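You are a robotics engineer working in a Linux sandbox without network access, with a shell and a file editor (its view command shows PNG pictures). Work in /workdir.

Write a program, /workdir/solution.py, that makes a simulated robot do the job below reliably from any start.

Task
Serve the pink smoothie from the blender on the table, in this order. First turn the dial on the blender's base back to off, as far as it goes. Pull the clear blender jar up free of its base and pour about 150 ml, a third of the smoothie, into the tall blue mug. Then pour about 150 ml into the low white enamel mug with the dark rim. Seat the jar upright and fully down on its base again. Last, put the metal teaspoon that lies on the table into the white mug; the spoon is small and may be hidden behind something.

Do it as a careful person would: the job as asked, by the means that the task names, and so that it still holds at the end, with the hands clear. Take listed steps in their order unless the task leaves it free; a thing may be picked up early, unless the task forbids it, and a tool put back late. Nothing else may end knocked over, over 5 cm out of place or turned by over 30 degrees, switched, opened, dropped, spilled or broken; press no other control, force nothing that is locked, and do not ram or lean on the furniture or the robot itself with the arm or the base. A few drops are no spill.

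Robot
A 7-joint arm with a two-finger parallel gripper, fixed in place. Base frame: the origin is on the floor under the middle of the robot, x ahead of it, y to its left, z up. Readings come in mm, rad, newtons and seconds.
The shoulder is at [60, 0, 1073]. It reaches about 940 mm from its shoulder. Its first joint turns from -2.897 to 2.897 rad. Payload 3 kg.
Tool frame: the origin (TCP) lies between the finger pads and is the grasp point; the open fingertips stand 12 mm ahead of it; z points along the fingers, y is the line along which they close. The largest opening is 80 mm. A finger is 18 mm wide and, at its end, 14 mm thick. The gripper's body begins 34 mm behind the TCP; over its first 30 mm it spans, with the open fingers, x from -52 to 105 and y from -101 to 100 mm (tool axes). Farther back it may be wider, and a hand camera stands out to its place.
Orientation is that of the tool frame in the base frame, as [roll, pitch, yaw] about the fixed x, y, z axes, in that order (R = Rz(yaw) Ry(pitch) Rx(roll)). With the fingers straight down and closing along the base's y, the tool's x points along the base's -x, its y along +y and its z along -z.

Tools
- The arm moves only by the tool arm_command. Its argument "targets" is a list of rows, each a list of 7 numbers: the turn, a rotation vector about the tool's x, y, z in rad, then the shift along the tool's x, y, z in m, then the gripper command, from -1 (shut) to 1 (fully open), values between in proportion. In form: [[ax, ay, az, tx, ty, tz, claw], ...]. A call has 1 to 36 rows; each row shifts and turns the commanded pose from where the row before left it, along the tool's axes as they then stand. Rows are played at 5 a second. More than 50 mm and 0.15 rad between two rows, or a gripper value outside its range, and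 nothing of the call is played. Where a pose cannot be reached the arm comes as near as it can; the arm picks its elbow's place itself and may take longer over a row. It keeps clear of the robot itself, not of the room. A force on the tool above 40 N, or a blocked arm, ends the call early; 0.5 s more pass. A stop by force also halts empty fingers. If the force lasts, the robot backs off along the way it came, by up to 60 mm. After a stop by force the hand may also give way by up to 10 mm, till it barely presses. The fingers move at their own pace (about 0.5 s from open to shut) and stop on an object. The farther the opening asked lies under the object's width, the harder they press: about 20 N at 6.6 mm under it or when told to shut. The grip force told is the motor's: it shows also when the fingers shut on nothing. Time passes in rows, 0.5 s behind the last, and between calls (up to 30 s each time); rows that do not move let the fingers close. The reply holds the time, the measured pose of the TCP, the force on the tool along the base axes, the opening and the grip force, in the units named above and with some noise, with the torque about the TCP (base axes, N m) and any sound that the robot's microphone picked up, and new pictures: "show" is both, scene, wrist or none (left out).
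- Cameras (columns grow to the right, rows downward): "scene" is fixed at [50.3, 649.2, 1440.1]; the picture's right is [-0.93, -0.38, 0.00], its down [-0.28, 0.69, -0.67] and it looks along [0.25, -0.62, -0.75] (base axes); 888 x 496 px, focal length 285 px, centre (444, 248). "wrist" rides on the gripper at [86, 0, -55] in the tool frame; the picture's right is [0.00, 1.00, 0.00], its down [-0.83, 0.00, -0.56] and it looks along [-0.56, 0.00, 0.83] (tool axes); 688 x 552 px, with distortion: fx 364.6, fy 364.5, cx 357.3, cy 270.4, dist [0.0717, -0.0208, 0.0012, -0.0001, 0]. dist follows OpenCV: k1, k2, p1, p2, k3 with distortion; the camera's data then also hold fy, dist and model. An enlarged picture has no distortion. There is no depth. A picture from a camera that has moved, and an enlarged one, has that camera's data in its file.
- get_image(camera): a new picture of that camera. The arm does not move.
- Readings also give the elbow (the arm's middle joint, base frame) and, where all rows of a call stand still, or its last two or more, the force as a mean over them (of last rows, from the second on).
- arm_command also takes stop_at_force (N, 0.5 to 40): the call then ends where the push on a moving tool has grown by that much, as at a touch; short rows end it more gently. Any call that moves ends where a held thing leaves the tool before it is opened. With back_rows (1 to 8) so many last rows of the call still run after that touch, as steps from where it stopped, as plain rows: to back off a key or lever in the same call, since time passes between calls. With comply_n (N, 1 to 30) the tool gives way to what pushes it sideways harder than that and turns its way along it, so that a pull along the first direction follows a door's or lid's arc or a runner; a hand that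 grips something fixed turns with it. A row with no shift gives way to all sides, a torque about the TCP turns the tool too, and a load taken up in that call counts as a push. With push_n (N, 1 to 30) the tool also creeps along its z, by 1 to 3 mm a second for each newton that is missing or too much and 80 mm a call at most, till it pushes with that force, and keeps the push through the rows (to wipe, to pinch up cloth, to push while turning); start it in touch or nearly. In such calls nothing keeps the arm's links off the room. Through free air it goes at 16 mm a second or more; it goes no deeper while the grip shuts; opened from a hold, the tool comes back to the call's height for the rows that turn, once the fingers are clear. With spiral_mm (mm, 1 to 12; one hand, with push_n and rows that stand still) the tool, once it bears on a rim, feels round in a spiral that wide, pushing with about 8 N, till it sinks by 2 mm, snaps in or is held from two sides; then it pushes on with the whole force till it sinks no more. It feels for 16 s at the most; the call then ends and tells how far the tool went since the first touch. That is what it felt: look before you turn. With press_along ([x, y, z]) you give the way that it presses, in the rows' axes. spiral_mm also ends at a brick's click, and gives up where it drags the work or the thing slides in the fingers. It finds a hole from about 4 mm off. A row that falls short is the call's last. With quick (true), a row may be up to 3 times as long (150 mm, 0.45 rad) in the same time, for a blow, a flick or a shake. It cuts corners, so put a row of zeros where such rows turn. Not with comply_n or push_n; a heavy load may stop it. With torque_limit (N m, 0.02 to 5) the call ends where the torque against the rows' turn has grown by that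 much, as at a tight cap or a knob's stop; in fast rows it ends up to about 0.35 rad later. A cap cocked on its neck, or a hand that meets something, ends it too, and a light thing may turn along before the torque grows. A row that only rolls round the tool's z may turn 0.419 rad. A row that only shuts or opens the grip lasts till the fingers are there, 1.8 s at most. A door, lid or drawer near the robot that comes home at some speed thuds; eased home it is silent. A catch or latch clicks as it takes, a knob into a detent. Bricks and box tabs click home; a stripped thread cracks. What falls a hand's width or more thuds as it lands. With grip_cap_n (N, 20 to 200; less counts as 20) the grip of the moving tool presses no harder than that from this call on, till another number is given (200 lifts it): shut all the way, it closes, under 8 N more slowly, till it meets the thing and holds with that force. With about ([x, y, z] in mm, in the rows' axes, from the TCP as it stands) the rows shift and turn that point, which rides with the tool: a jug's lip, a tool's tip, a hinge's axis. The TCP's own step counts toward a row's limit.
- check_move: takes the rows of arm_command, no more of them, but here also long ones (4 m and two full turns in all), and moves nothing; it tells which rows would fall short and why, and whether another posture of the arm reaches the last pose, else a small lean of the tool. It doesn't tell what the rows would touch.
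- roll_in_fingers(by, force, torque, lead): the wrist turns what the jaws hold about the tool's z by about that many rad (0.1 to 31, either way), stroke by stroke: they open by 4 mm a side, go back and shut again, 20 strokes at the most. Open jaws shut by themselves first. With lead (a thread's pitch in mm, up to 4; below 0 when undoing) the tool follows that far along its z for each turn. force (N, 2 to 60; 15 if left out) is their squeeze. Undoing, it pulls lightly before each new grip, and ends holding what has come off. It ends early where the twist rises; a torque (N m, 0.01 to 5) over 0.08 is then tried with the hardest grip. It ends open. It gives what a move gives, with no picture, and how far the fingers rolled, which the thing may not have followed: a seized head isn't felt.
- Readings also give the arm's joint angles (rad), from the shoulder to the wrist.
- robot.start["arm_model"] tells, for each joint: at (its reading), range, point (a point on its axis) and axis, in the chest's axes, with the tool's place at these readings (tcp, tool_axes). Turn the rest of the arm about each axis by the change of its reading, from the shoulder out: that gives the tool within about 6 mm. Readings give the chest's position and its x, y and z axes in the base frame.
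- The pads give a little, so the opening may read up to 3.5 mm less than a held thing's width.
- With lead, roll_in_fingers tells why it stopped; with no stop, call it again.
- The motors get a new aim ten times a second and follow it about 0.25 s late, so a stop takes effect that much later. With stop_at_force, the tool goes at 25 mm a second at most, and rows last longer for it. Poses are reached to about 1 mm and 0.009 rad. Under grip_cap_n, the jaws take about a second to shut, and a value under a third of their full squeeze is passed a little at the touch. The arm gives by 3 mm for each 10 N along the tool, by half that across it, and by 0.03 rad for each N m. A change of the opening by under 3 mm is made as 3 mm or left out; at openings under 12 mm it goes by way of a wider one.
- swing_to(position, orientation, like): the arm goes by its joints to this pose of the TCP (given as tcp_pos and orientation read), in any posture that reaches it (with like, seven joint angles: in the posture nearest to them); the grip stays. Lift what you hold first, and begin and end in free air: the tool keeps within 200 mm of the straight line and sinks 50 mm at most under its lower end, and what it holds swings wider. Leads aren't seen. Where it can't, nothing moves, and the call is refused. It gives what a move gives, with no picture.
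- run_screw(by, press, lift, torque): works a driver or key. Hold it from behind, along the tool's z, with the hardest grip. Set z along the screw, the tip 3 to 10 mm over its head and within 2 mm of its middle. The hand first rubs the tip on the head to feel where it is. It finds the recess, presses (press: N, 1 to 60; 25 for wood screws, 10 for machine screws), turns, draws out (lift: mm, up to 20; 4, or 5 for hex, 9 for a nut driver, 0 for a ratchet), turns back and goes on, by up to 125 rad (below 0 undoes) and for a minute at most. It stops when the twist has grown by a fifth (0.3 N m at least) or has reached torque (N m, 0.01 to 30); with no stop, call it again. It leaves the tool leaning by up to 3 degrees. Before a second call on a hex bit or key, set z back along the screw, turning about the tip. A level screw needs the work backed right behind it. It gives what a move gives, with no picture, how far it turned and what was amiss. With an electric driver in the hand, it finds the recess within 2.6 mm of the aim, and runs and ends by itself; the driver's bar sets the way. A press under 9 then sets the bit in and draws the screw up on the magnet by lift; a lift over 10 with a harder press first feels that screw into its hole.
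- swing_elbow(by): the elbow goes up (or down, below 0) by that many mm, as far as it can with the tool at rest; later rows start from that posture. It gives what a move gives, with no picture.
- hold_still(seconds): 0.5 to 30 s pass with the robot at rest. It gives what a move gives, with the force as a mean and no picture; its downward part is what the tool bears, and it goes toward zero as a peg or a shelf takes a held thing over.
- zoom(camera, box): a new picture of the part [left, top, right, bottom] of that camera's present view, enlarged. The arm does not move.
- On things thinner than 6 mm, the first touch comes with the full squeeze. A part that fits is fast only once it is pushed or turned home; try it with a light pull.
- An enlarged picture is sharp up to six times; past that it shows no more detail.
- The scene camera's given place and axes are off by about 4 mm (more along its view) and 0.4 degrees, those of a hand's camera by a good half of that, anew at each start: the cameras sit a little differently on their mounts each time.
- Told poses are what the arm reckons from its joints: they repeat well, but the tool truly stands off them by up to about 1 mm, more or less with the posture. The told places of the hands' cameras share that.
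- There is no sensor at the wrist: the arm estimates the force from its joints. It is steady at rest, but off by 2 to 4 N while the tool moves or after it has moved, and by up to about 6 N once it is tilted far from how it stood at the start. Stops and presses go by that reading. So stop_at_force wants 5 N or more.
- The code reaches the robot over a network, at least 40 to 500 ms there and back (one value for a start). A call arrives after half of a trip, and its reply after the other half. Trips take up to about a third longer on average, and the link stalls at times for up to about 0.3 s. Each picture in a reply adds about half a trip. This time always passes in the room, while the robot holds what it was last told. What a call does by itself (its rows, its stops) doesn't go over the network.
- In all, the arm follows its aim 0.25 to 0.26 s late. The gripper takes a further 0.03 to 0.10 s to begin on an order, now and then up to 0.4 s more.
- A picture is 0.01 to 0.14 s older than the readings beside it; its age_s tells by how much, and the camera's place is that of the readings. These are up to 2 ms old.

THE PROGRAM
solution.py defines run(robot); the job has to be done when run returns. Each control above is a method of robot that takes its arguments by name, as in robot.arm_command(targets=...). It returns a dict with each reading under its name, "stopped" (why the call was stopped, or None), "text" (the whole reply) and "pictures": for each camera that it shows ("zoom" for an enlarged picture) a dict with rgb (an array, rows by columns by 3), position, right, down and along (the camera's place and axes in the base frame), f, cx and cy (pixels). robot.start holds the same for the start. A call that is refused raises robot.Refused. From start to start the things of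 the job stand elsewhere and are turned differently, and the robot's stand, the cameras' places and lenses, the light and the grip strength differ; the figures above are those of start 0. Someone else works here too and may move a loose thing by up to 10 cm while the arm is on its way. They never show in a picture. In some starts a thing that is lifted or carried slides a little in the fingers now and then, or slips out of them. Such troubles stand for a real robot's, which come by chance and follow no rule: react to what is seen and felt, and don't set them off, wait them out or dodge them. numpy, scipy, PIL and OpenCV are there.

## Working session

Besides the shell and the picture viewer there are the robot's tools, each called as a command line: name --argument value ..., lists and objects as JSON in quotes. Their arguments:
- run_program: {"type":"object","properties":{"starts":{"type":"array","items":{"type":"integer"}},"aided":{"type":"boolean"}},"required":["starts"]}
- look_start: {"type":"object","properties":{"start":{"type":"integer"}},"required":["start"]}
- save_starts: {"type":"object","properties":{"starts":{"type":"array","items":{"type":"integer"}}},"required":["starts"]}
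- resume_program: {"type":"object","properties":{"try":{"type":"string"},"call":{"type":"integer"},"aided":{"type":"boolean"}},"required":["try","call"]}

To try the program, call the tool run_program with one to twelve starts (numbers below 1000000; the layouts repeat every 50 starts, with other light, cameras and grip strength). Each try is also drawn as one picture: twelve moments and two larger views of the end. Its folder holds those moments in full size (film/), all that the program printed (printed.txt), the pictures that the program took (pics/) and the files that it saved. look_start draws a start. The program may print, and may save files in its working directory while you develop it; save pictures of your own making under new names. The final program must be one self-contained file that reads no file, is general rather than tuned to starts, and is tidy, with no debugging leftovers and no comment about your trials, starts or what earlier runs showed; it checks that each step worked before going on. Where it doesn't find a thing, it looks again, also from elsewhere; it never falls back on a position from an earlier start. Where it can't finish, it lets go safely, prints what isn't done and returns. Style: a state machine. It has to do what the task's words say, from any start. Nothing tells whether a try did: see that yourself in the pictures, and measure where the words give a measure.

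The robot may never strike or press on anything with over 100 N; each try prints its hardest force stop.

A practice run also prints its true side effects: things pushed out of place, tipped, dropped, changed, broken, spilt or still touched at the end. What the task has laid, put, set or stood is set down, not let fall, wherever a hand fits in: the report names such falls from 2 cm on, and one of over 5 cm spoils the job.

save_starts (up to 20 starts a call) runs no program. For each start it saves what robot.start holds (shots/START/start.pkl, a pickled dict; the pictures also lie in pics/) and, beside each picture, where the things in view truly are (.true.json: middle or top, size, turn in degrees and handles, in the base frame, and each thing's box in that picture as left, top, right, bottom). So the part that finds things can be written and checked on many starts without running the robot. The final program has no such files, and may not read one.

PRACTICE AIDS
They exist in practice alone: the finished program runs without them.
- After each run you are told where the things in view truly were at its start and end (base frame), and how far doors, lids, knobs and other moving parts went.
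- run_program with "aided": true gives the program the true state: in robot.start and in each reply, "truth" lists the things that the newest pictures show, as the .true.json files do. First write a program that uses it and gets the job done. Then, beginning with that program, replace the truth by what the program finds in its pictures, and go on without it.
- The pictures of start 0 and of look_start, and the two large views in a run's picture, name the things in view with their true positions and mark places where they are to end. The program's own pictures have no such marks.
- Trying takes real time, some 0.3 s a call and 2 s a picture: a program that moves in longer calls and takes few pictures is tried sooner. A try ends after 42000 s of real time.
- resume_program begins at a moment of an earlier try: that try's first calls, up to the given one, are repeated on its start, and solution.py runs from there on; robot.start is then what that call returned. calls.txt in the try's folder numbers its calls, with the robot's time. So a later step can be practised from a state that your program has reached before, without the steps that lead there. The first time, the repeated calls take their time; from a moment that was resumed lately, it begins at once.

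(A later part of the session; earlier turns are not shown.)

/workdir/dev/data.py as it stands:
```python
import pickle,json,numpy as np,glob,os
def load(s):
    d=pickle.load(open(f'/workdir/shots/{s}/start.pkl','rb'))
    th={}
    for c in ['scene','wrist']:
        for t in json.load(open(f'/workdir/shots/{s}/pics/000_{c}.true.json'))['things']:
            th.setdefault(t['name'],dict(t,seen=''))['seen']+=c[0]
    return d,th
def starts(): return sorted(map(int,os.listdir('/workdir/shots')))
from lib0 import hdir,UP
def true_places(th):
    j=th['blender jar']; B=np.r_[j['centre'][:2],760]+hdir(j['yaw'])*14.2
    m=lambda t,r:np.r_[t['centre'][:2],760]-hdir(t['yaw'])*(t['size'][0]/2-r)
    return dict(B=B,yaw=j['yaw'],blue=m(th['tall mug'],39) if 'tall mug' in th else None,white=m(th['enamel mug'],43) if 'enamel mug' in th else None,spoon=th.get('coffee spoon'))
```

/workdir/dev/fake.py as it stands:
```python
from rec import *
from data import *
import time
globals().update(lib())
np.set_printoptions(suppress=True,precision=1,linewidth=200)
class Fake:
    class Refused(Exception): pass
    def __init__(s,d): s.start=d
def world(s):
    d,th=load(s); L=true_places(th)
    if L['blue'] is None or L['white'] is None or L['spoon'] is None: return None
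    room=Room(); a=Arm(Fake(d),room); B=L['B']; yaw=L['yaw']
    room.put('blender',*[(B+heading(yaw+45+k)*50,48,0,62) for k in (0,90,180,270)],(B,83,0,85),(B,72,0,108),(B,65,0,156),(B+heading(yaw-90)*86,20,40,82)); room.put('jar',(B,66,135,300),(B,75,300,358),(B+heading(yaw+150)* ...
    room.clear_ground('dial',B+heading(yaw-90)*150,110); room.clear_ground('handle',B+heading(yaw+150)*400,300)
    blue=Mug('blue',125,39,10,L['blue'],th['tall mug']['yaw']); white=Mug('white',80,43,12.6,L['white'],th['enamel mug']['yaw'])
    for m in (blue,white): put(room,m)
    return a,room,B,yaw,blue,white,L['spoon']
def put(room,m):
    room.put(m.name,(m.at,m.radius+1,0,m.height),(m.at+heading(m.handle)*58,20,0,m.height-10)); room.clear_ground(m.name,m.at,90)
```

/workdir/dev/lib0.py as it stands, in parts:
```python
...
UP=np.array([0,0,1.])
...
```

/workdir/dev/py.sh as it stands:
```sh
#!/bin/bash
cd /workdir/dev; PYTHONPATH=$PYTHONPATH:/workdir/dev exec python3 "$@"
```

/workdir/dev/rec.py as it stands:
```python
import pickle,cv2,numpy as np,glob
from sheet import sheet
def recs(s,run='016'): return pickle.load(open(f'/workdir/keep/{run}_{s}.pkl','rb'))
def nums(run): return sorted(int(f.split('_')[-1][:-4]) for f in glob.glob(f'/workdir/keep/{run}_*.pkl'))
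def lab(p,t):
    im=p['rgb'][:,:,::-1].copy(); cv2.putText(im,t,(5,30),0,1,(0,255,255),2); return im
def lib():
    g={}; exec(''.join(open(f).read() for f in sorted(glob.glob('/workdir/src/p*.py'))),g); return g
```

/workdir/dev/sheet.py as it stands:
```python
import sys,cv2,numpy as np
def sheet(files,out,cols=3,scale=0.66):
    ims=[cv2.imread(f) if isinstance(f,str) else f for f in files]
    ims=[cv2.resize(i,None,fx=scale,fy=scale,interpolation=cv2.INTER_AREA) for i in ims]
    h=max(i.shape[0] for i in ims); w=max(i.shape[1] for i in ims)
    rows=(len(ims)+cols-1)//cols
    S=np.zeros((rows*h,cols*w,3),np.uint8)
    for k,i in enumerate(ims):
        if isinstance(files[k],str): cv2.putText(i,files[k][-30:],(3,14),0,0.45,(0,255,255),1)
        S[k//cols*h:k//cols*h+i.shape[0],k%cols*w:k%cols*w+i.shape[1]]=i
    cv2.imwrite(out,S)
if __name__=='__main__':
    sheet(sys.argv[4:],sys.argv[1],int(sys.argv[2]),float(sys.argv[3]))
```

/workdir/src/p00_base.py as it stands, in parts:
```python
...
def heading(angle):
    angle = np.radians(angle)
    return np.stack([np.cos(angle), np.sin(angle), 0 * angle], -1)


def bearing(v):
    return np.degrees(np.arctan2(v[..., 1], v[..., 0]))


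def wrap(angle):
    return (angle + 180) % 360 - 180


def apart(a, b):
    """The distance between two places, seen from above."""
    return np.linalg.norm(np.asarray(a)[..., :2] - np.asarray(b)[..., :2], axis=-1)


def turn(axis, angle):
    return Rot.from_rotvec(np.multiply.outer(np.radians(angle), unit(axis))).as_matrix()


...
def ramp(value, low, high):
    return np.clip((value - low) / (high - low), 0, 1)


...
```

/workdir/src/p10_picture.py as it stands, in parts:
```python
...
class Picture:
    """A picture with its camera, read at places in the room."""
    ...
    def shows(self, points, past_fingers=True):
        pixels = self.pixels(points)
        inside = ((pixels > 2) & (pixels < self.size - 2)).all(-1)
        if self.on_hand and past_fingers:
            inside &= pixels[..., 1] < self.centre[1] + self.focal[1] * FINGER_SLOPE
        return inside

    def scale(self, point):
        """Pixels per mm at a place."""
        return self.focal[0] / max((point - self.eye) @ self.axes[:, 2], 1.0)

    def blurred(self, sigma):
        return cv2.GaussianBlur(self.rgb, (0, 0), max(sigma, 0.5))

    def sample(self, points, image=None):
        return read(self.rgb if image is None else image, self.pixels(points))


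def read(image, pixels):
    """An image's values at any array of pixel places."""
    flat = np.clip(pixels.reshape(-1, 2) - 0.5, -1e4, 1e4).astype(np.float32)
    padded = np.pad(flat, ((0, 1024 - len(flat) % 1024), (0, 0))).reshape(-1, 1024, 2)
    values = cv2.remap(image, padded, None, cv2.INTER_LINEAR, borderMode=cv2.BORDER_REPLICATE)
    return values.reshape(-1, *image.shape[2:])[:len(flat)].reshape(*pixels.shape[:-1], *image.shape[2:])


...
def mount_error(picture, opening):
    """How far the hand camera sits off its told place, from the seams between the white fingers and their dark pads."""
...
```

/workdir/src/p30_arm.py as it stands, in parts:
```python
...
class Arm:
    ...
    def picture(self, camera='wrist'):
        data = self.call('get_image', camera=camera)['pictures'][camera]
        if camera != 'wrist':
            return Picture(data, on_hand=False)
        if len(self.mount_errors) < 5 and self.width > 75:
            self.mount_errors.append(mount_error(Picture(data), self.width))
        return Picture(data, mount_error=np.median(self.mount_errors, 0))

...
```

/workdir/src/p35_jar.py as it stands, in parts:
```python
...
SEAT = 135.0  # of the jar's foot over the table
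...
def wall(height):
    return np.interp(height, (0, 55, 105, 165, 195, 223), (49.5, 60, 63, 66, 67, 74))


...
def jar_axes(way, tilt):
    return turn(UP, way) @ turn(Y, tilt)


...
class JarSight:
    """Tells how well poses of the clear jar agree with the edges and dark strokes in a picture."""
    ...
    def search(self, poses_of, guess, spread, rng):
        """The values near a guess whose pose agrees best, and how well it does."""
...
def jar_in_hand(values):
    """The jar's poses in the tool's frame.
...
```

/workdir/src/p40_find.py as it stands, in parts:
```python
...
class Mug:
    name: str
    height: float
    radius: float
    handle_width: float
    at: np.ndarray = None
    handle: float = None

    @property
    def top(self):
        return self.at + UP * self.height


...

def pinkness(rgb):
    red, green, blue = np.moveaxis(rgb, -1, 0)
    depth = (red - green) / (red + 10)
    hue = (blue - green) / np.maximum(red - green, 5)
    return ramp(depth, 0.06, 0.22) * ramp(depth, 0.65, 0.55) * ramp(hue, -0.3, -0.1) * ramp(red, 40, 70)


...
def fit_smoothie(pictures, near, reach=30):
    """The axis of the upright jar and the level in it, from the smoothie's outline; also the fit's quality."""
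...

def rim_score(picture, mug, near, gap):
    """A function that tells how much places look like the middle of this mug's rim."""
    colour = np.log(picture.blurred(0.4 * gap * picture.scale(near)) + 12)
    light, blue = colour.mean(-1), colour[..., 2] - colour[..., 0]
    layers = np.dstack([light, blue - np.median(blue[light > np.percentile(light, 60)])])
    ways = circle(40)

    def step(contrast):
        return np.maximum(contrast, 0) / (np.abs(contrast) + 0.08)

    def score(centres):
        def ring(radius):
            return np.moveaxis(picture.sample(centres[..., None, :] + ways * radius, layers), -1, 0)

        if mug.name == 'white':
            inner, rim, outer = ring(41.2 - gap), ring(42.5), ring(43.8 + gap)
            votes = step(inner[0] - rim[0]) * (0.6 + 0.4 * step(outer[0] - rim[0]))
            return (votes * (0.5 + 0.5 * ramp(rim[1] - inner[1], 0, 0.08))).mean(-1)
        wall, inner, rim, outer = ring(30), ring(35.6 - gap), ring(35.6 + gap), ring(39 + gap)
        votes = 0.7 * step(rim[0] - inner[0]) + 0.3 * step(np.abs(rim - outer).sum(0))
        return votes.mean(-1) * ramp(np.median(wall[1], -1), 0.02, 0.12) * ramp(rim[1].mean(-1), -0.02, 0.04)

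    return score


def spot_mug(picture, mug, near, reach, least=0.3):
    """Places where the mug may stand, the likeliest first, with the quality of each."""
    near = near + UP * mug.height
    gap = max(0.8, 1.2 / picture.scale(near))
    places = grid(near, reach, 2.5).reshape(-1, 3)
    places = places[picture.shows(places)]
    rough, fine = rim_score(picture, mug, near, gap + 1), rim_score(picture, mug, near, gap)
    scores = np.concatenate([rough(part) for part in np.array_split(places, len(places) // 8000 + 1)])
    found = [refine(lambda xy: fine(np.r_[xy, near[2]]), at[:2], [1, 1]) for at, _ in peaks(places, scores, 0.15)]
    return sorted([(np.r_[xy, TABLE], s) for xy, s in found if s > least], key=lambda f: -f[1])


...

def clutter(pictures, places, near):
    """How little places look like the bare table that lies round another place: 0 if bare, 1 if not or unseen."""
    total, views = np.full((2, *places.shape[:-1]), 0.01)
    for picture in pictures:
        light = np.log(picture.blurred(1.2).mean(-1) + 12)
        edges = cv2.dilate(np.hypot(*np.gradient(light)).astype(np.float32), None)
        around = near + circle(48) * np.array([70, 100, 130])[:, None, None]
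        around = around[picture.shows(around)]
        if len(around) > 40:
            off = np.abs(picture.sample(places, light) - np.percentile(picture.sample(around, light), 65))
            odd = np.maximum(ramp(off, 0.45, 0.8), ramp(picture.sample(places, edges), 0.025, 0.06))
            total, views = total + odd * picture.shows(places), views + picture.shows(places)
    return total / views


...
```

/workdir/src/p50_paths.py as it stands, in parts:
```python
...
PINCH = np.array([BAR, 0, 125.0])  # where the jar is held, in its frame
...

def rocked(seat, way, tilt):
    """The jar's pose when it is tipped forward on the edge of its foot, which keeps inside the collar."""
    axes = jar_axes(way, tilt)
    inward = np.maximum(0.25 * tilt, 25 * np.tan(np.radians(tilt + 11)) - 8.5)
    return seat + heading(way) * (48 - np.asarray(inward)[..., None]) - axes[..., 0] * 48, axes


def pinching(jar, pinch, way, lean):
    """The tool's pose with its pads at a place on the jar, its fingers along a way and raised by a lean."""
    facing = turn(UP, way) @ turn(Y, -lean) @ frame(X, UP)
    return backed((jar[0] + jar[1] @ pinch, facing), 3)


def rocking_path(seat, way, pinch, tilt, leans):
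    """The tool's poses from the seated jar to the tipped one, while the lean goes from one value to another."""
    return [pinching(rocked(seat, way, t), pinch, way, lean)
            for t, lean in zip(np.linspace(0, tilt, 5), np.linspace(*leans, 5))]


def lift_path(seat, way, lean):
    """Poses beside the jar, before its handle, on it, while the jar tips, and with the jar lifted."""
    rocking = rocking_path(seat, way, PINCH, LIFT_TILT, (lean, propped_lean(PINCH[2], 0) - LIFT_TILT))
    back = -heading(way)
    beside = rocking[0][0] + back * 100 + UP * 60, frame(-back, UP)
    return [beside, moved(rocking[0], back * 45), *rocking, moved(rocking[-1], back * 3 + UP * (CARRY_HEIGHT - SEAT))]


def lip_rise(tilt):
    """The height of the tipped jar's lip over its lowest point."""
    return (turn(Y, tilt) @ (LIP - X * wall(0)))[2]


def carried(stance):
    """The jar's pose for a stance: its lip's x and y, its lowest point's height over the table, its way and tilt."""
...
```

```bash
cd /workdir; python3 - <<'E'
s=open('src/p35_jar.py').read()
s=s.rstrip('\n')+'''


def rocked(seat, way, tilt):
    """The jar's pose when it is tipped forward on the edge of its foot, which keeps inside the collar."""
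    axes = jar_axes(way, tilt)
    inward = np.maximum(0.25 * tilt, 25 * np.tan(np.radians(tilt + 11)) - 8.5)
    return seat + heading(way) * (48 - np.asarray(inward)[..., None]) - axes[..., 0] * 48, axes


def jar_on_base(seat, values):
    """The jar's poses on the base, for its way, its tilt forward and sideways, and its foot's shift in x and y."""
    way, tilt, sideways, x, y = np.moveaxis(np.asarray(values, float), -1, 0)
    axes = jar_axes(way, tilt) @ turn(X, sideways)
    return seat + np.stack([x, y, wall(0) * np.hypot(axes[..., 2, 0], axes[..., 2, 1])], -1), axes


def sight_on_base(picture, seat, guess, spread, rng):
    sight = JarSight(picture, seat + UP * 140)
    return sight.search(lambda values: jar_on_base(seat, values), np.array(guess, float), np.array(spread), rng)


def sight_in_hand(picture, guess, spread, rng):
    at, facing = picture.tool

    def poses(values):
        feet, axes = jar_in_hand(values)
        return at + feet @ facing.T, facing @ axes

    return JarSight(picture, at + facing @ [80, 0, 100]).search(poses, np.array(guess, float), np.array(spread), rng)


'''
open('src/p35_jar.py','w').write(s)
p=open('src/p50_paths.py').read()
a=p.index('def rocked'); b=p.index('def pinching')
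open('src/p50_paths.py','w').write(p[:a]+p[b:])
E
cat > dev/v10.py <<'E'
from rec import *
import time
globals().update(lib())
from data import true_places
np.set_printoptions(suppress=True,precision=1,linewidth=200)
rng=np.random.default_rng(0)
for s in nums('017'):
    D={t:(p,T) for t,p,T in recs(s,'017')}; T=D['scene'][1]; L=true_places(T); E=mount_error(Picture(D['over0'][0]),80)
    P=lambda t:Picture(D[t][0],True,E); o=f'{s:2d}'; w=L['yaw']-30
    B,lv,q=fit_smoothie([P(t) for t in ('over0z','over-65z','dialB')],L['B'],15); o+=f' B {(B-L["B"])[:2]} {lv:.1f} {q:.2f}'
    B1,lv,q=fit_smoothie([P('sidez')],L['B'],10); o+=f' | side {(B1-L["B"])[:2]} {lv:.1f} {q:.2f}'
    B1,lv,q=fit_smoothie([P(t) for t in ('over-65z','dialB','sidez')],L['B'],10); o+=f' | all {(B1-L["B"])[:2]} {lv:.1f} {q:.2f}'
    for g,sp in (((w+5,0,0,0,0),(8,.3,.3,3,3)),((w+20,0,0,0,0),(40,.3,.3,3,3)),((w,5,0,0,0),(10,10,5,8,8))):
        t=time.time(); v,q=sight_on_base(P('sidez'),B+UP*SEAT,g,sp,rng); f,a=jar_on_base(B+UP*SEAT,v)
        e=(f+a@PINCH-L['B']-UP*SEAT-turn(UP,w)@PINCH)@turn(UP,w)
        o+=f'\n     way {wrap(v[0]-w):.1f} tilt {v[1:3]} pinch {e} q {q:.2f} {time.time()-t:.1f}s'
    print(o)
M=pickle.load(open('/workdir/keep/mount.pk','rb')); S=np.array([490,500,895.])
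for s in (0,50,100,150,200,300,350):
    for tag,p,x in recs(s):
        if tag in('shut','seated') or (s==200 and tag=='lifted'):
            for sp in ((5,.3,.3,3,3),(10,10,5,8,8)):
                v,q=sight_on_base(Picture(p,True,M.get(s,(0,0,0))),S,(-22,0,0,0,0),sp,rng); f,a=jar_on_base(S,v)
                print(s,tag,v,'q %.2f'%q,'pinch err',(f+a@PINCH-x[0]-x[1]@PINCH)@turn(UP,-22),'true tilt %.1f'%np.degrees(np.arccos(x[1][2,2])),x[0]-S)
E
dev/py.sh v10.py
```

```text
 1 B [ 0.1 -0.4] 66.1 0.74 | side [ 0.7 -1.5] 66.8 0.73 | all [ 0.3 -1. ] 66.5 0.68
     way -0.2 tilt [-0.3 -0.2] pinch [ 0.2 -0.5 -0.3] q 0.60 0.3s
     way 175.5 tilt [0.2 0. ] pinch [207.1  -9.    0.5] q 0.61 0.3s
     way -0.5 tilt [-1.2  0.3] pinch [-0.2 -0.2 -1.2] q 0.61 0.3s
 2 B [0.8 0.7] 67.4 0.52 | side [ 1.9 -1.1] 65.4 0.63 | all [0.8 0.9] 67.3 0.50
     way -0.2 tilt [-0.2 -0.1] pinch [-0.1  0.  -0.2] q 0.65 0.3s
     way -0.3 tilt [-0.3 -0.1] pinch [-0.1  0.1 -0.2] q 0.65 0.3s
     way -0.3 tilt [-0.2 -0. ] pinch [-0.1  0.  -0.2] q 0.64 0.3s
 3 B [0.2 0.4] 67.5 0.40 | side [-10. -10.] 20.0 0.00 | all [0.6 0.7] 67.5 0.35
     way 5.0 tilt [ 0. -0.] pinch [ 0.4 -8.6  0. ] q -0.00 0.3s
     way 20.0 tilt [-0.  0.] pinch [  6.3 -35.   -0. ] q -0.00 0.3s
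     way 14.2 tilt [-21.6   9.5] pinch [-27.2 -56.7 -28.8] q 0.06 0.3s
 4 B [1.6 1.9] 66.7 0.39 | side [-10.   0.] 20.0 0.00 | all [1.3 2.7] 68.5 0.25
     way 5.1 tilt [-0.  0.] pinch [ 1.2 -6.8 -0. ] q -0.00 0.3s
     way 20.1 tilt [ 0. -0.] pinch [  7.1 -33.2   0. ] q -0.00 0.3s
     way 0.0 tilt [5. 0.] pinch [12.   2.3 12.8] q -0.00 0.3s
 5 B [-0.3  1.6] 66.5 0.52 | side [ 5.7 -0.5] 62.7 0.59 | all [-0.3  2. ] 66.6 0.47
     way -0.0 tilt [-0.2  0.2] pinch [-2.   0.6 -0.1] q 0.60 0.3s
     way 0.0 tilt [-0.1  0.1] pinch [-1.9  0.5 -0.1] q 0.60 0.3s
     way -0.1 tilt [-1.   0.8] pinch [-3.5  0.6 -0.8] q 0.61 0.3s
 7 B [-0.9  0.3] 67.6 0.47 | side [-2.3 -7.5] 63.2 0.62 | all [0.1 0.4] 67.7 0.43
     way -0.3 tilt [-0.1 -0.2] pinch [ 1.3  0.2 -0. ] q 0.64 0.3s
     way -0.2 tilt [-0.2 -0.2] pinch [ 1.2  0.2 -0.1] q 0.64 0.3s
     way -0.1 tilt [-0.3 -0.3] pinch [ 1.3  0.2 -0.2] q 0.63 0.3s
11 B [ 3.2 -2.1] 65.9 0.37 | side [ 0.4 -2.6] 66.5 0.69 | all [ 0.4 -0.8] 66.9 0.43
     way -0.2 tilt [-0.2  0.1] pinch [ 1.1  0.8 -0.2] q 0.60 0.3s
     way -49.5 tilt [0.1 0. ] pinch [36.7 79.4  0.2] q 0.59 0.3s
     way -0.1 tilt [-0.1  0. ] pinch [ 0.6  0.8 -0.1] q 0.59 0.3s
12 B [2.5 1.2] 67.5 0.52 | side [-10. -10.] 20.0 0.00 | all [-1.7  1.3] 68.6 0.23
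     way 5.0 tilt [ 0. -0.] pinch [-1.7 -7.1  0. ] q -0.00 0.4s
     way 20.0 tilt [ 0. -0.] pinch [  4.3 -33.7   0. ] q -0.00 0.4s
     way 0.0 tilt [4.9 0. ] pinch [ 9.   1.7 12.7] q -0.00 0.4s
13 B [0.3 0.2] 66.2 0.38 | side [ -2.9 -10. ] 60.5 0.60 | all [0.8 0.3] 66.0 0.42
     way -0.0 tilt [-0.4 -0. ] pinch [-1.7  0.6 -0.3] q 0.63 0.3s
     way -0.2 tilt [-0.2  0. ] pinch [-1.7  0.6 -0.2] q 0.60 0.3s
     way 0.1 tilt [-0.3 -0. ] pinch [-1.8  0.5 -0.3] q 0.62 0.3s
19 B [ 2.  -0.8] 66.9 0.70 | side [ 4.1 -1.8] 65.1 0.70 | all [ 1.8 -0.7] 66.8 0.70
     way -0.5 tilt [-0.  -0.1] pinch [2.3 0.2 0. ] q 0.59 0.3s
     way -0.3 tilt [-0.1 -0.1] pinch [ 2.1  0.1 -0. ] q 0.58 0.3s
     way -0.6 tilt [2.6 0.3] pinch [1.4 0.2 6.7] q 0.60 0.3s
22 B [-1.1  0.4] 66.9 0.56 | side [ 4.7 -2.2] 63.3 0.65 | all [-0.8  0.1] 66.7 0.52
     way -0.4 tilt [-0.2 -0. ] pinch [-1.  -0.2 -0.2] q 0.59 0.3s
     way -0.4 tilt [-0.3 -0.1] pinch [-1.2 -0.2 -0.3] q 0.59 0.3s
     way -0.6 tilt [2.  0.6] pinch [-0.4 -0.1  5.3] q 0.58 0.3s
29 B [1.3 0.1] 66.7 0.66 | side [ 1.2 -0.1] 64.4 0.69 | all [ 1.4 -0.1] 66.7 0.50
     way 0.2 tilt [-0.4  0.1] pinch [-2.7  0.2 -0.3] q 0.59 0.3s
     way 0.3 tilt [-0.5  0. ] pinch [-2.6 -0.  -0.5] q 0.58 0.3s
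     way -0.2 tilt [-0.5  0.4] pinch [-3.2  0.5 -0.3] q 0.57 0.3s
0 shut [-23.    0.2   0.1  -0.4  -1.9] q 0.65 pinch err [ 0.7 -0.5  0.6] true tilt 0.0 [-0.  -0.  -0.1]
0 shut [-23.    0.3  -0.   -0.9  -2.1] q 0.65 pinch err [ 0.5 -0.5  0.8] true tilt 0.0 [-0.  -0.  -0.1]
0 seated [-22.7   0.   -0.1  -0.2  -1. ] q 0.49 pinch err [-0.8  0.6 -2.7] true tilt 1.1 [-1.1  0.   1.1]
0 seated [-23.2   0.3  -0.7  -1.2  -3.7] q 0.50 pinch err [ 0.  -0.2 -1.6] true tilt 1.1 [-1.1  0.   1.1]
50 shut [-22.5  -0.3  -0.1   0.4  -1. ] q 0.60 pinch err [ 0.1  0.3 -0.2] true tilt 0.0 [ 0.  -0.  -0.1]
50 shut [-22.8  -0.5  -0.1   1.   -1.9] q 0.64 pinch err [ 0.5  0.2 -0.3] true tilt 0.0 [ 0.  -0.  -0.1]
50 seated [-24.6  -0.3   0.6  -2.7  -1.4] q 0.50 pinch err [-1.9 -0.1 -3.1] true tilt 1.5 [-4.6 -2.4  1.1]
50 seated [-24.5   0.2   1.8  -0.    1.3] q 0.65 pinch err [ 0.5  0.5 -1.3] true tilt 1.5 [-4.6 -2.4  1.1]
100 shut [-22.7   0.    0.    1.2  -2.6] q 0.63 pinch err [2.8 0.3 0.1] true tilt 0.0 [-0.8 -0.1 -0.1]
100 shut [-22.8   0.    0.    1.2  -2.6] q 0.62 pinch err [2.8 0.3 0.2] true tilt 0.0 [-0.8 -0.1 -0.1]
100 seated [-23.6  -0.6  -0.2  -6.6   4.9] q 0.18 pinch err [ -9.5   6.9 -13.6] true tilt 7.1 [-4.5 22.5  4.9]
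100 seated [-16.8  -0.4  -6.8   2.3  -2.4] q 0.49 pinch err [ 1.1  5.6 -8.6] true tilt 7.1 [-4.5 22.5  4.9]
150 shut [-22.6  -0.4   0.1   0.6  -2. ] q 0.69 pinch err [ 1.   0.1 -0.3] true tilt 0.0 [-0.8 -0.1 -0.1]
150 shut [-22.6  -0.5   0.2   0.9  -1.7] q 0.70 pinch err [ 1.1  0.2 -0.3] true tilt 0.0 [-0.8 -0.1 -0.1]
150 seated [-22.    0.2   0.4  -0.2   1.8] q 0.62 pinch err [-0.1  0.6 -1.1] true tilt 1.0 [-1.7  1.7  0.3]
150 seated [-22.    0.2   0.5   0.3   2.1] q 0.63 pinch err [ 0.2  0.8 -1. ] true tilt 1.0 [-1.7  1.7  0.3]
200 shut [-23.5  -0.3  -0.1  -1.7  -3.2] q 0.61 pinch err [ 0.9 -0.2 -0.1] true tilt 0.0 [-2.1 -0.3 -0.1]
200 shut [-23.7  -0.4   0.1  -0.7  -2.8] q 0.60 pinch err [ 1.3  0.2 -0.3] true tilt 0.0 [-2.1 -0.3 -0.1]
200 lifted [-18.4   0.2  -0.1   1.3  -1.4] q -0.04 pinch err [-52.6   8.  -58.3] true tilt 28.6 [-18.5   2.2  24.7]
200 lifted [-21.   -2.2   9.   -0.1  -0.6] q 0.06 pinch err [-59.2  -7.1 -56.5] true tilt 28.6 [-18.5   2.2  24.7]
300 shut [-23.    0.    0.    1.4  -2.8] q 0.64 pinch err [ 3.3 -0.1  0.2] true tilt 0.0 [-1.  -0.  -0.1]
300 shut [-22.9   0.1   0.    0.9  -2.4] q 0.64 pinch err [ 2.7 -0.1  0.3] true tilt 0.0 [-1.  -0.  -0.1]
300 seated [-24.6   0.5   0.7  -1.8  -2.5] q 0.53 pinch err [ 1.6 -0.8 -1.1] true tilt 1.1 [-3.4  0.1  1.1]
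300 seated [-23.7   1.2   1.4  -0.4   0.8] q 0.60 pinch err [ 3.  -0.4  0.8] true tilt 1.1 [-3.4  0.1  1.1]
350 shut [-23.    0.    0.    1.2  -3. ] q 0.61 pinch err [ 3.2 -0.3  0.1] true tilt 0.0 [-1.  -0.  -0.1]
350 shut [-23.5   0.6   0.4   2.5  -2.9] q 0.66 pinch err [5.6 0.2 1.8] true tilt 0.0 [-1.  -0.  -0.1]
350 seated [-24.2   0.6   0.6  -2.6  -1.5] q 0.58 pinch err [ 0.9 -0.4 -0.8] true tilt 1.1 [-4.   0.2  0.7]
350 seated [-24.3   0.8   0.6  -1.9  -2. ] q 0.65 pinch err [ 2.2 -0.5 -0.3] true tilt 1.1 [-4.   0.2  0.7]
```

```bash
cd /workdir; cat > dev/v11.py <<'E'
from rec import *
import time
globals().update(lib())
np.set_printoptions(suppress=True,precision=1,linewidth=200)
M=pickle.load(open('/workdir/keep/mount.pk','rb'))
ims=[]
for s in (0,50,150,300,350):
    D={t:p for t,p,_ in recs(s)}
    for n in ('blue','white'):
        for k in '01':
            if 'full'+n+k in D and s in (0,150,300): ims.append(lab(D['full'+n+k],f'{s}{n}{k}'))
sheet(ims,'../tmp/a.jpg',4,.6)
E
dev/py.sh v11.py
```

```text
(no output)
```

View /workdir/tmp/a.jpg

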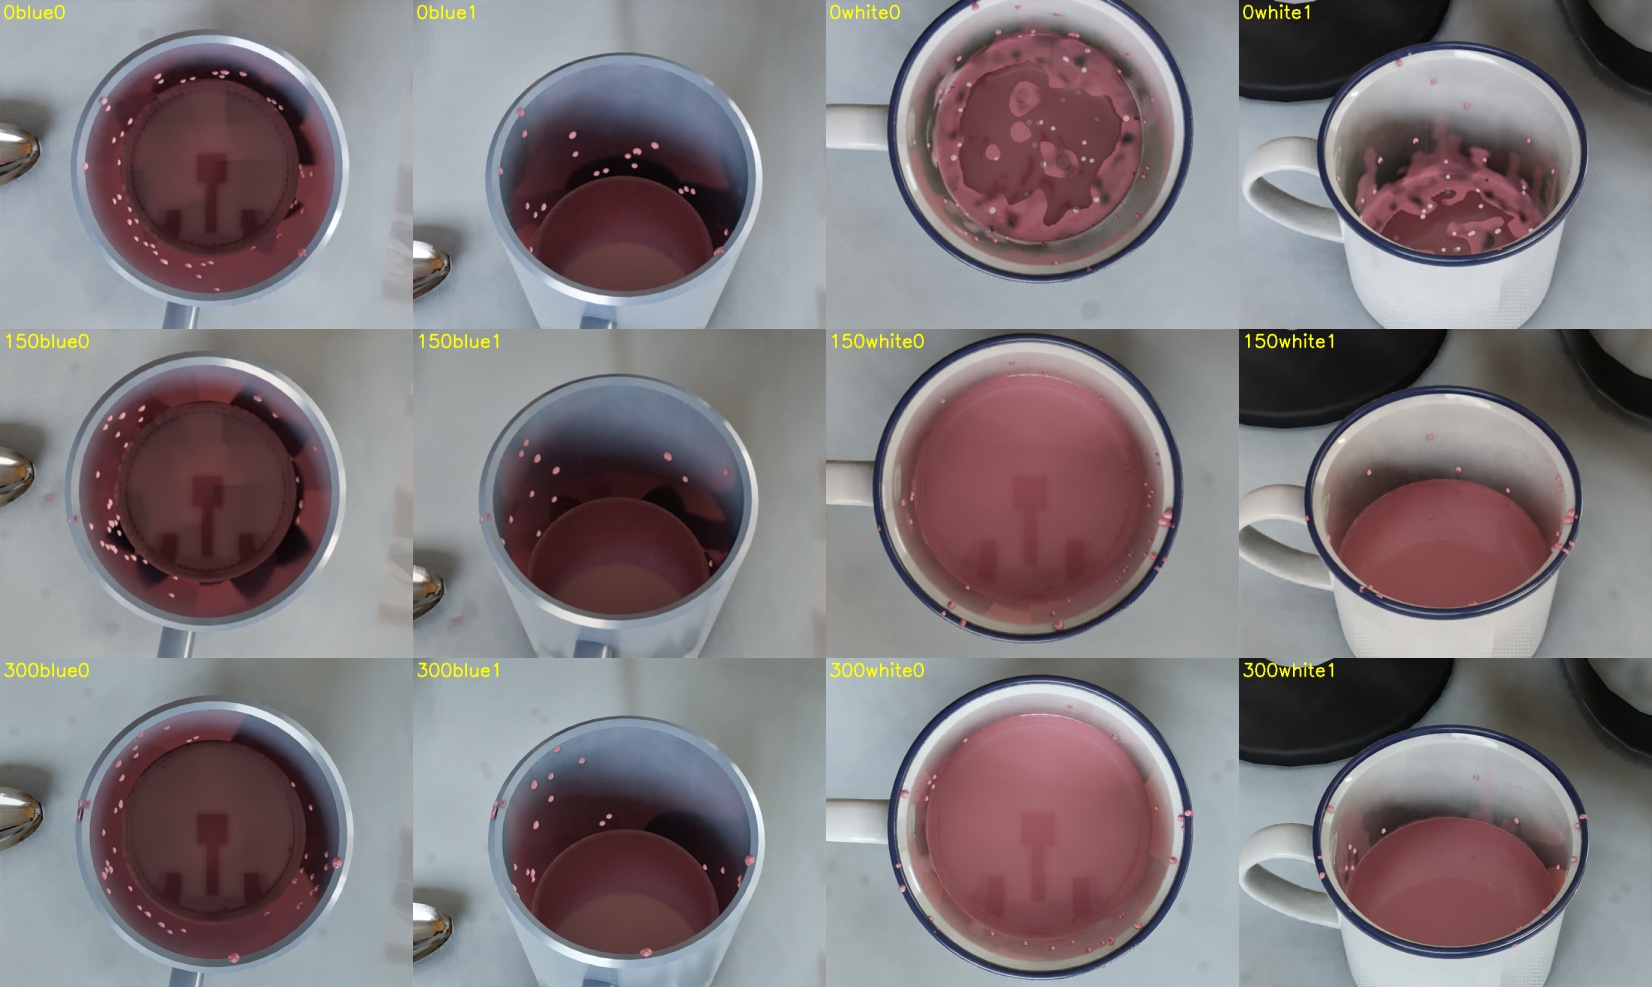

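```bash
cd /workdir; python3 - <<'E'
s=open('src/p40_find.py').read()
s=s.replace('''    handle_width: float
    at: np.ndarray = None
    handle: float = None
''','''    bore: float
    floor: float
    handle_width: float
    at: np.ndarray = None
    handle: float = None
    home: np.ndarray = None  # where it belongs, while it is set aside
    served: float = 0.0  # ml
''')
s=s.replace('def rim_score(picture, mug, near, gap):','def rim_score(picture, mug, near, gap, by_colour):')
s=s.replace('''        return votes.mean(-1) * ramp(np.median(wall[1], -1), 0.02, 0.12) * ramp(rim[1].mean(-1), -0.02, 0.04)
''','''        blue_enough = ramp(np.median(wall[1], -1), 0.02, 0.12) * ramp(rim[1].mean(-1), -0.02, 0.04)
        return votes.mean(-1) * (blue_enough if by_colour else 1)
''')
s=s.replace('def spot_mug(picture, mug, near, reach, least=0.3):','def spot_mug(picture, mug, near, reach, least=0.3, tinted=False):')
s=s.replace('''    rough, fine = rim_score(picture, mug, near, gap + 1), rim_score(picture, mug, near, gap)
''','''    rough, fine = (rim_score(picture, mug, near, g, not (tinted or mug.served)) for g in (gap + 1, gap))
''')
s=s.replace('''def clutter(''','''def fit_serving(picture, mug):
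    """The ml in a mug, by the far edge of the smoothie in a slanted view; None if no such edge shows."""
    colour = picture.blurred(0.3 * picture.scale(mug.top))
    ways = heading(bearing(mug.at - picture.eye) + np.linspace(-50, 50, 25))
    levels = np.arange(mug.floor + 4, mug.height - 8, 0.25)
    within, inner, outer = (picture.sample(mug.at + UP * levels[:, None, None] + ways * (mug.bore + s), colour)
                            for s in (-3, -0.5, 0.5))
    score = np.median(np.log((inner[..., 0] + 12) / (outer[..., 0] + 12)) + 2 * np.abs(tint(inner) - tint(outer)), 1)
    score *= np.median(tint(within), 1) > 0.15
    return np.pi * mug.bore ** 2 * (levels[score.argmax()] - mug.floor) / 1000 if score.max() > 0.08 else None


def clutter(''')
s=s.replace('''def pinkness(rgb):
    red, green, blue = np.moveaxis(rgb, -1, 0)
    depth = (red - green) / (red + 10)
    hue = (blue - green) / np.maximum(red - green, 5)
''','''def tint(rgb):
    return (rgb[..., 0] - rgb[..., 1]) / (rgb[..., 0] + 10)


def pinkness(rgb):
    red, green, blue = np.moveaxis(rgb, -1, 0)
    depth, hue = tint(rgb), (blue - green) / np.maximum(red - green, 5)
''')
open('src/p40_find.py','w').write(s)
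E
sed -i "s/Mug('blue',125,39,10/Mug('blue',125,39,34.3,5,10/; s/Mug('white',80,43,12.6/Mug('white',80,43,39,3,12.6/" dev/fake.py dev/v8.py dev/v9.py
cat > dev/v11.py <<'E'
from rec import *
import time
globals().update(lib())
np.set_printoptions(suppress=True,precision=1,linewidth=200)
M=pickle.load(open('/workdir/keep/mount.pk','rb'))
tr=dict(blue=np.array([344,291,760.]),white=np.array([321,636,760.]))
for s in (0,50,150,300,350):
    D={t:p for t,p,_ in recs(s)}; o=f'{s:3d}'
    for mug in (Mug('blue',125,39,34.3,5,10,served=1),Mug('white',80,43,39,3,12.6,served=1)):
      for st in ('full','empty'):
        for k in '01':
            if st+mug.name+k not in D: continue
            P=Picture(D[st+mug.name+k],True,M[s]); f=spot_mug(P,mug,tr[mug.name],60,.1); mug.at=f[0][0]
            o+=f'\n   {st} {mug.name}{k} '+' '.join(f'{apart(a,tr[mug.name]):.0f}/{q:.2f}' for a,q in f)
            if k=='1': o+=f' ml {fit_serving(P,mug)}'
    print(o)
E
dev/py.sh v11.py; dev/py.sh m1.py | grep full
```

```text
  0
   full blue0 1/0.80 62/0.26 52/0.20
   full blue1 1/0.78 57/0.23 52/0.22 ml 142.29801512934142
   empty blue0 1/0.83 51/0.25 50/0.20
   empty blue1 2/0.80 60/0.23 61/0.18 ml None
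   full white0 11/0.77
   full white1 9/0.68 ml 34.64312758929804
   empty white0 2/0.90
   empty white1 1/0.68 ml None
 50
   full blue0 2/0.78 62/0.28 51/0.20
   full blue1 1/0.78 48/0.28 58/0.27 ml 129.36183193576494
   empty blue0 1/0.85 52/0.27 49/0.21
   empty blue1 1/0.81 66/0.26 62/0.20 ml None
   full white0 2/0.90
   full white1 2/0.80 ml 144.54546338982976
   empty white0 2/0.90
   empty white1 2/0.68 ml None
150
   full blue0 1/0.82 55/0.23 52/0.18
   full blue1 1/0.79 50/0.25 50/0.22 ml 151.53814598189606
   full white0 3/0.89
   full white1 2/0.79 ml 137.37791975066463
300
   full blue0 1/0.81 63/0.26 54/0.19
   full blue1 2/0.77 45/0.27 66/0.16 ml 178.3345254543045
   full white0 1/0.90
   full white1 1/0.72 ml 134.9887385376096
350
   full blue0 2/0.79 58/0.27 51/0.22
   full blue1 2/0.77 51/0.23 65/0.16 ml 148.7661067261297
   full white0 1/0.89
   full white1 2/0.67 ml 162.46432248774255
50 full white rim [323.1 638.1 838.7  41.7] inner 792.0 39.5 22.9
50 full blue rim [344.5 293.1 886.3  38.2] inner 798.5 34.75 28.2
150 full white rim [323.4 637.  838.7  41.9] inner 789.5 40.0 20.2
150 full blue rim [345.  291.9 884.5  36.3] inner 804.0 34.75 32.6
300 full white rim [320.2 634.3 836.6  41.7] inner 789.0 39.25 23.5
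300 full blue rim [341.1 289.5 886.1  37.8] inner 811.5 34.5 31.7
350 full white rim [321.  636.7 837.6  41.1] inner 794.0 39.0 29.2
350 full blue rim [342.  291.9 886.3  37.5] inner 805.5 34.25 30.1
0 full white rim [331.5 633.6 837.5  41.6] inner 771.0 38.25 27.4
0 full blue rim [343.4 290.6 885.4  38. ] inner 801.5 34.5 38.9
```

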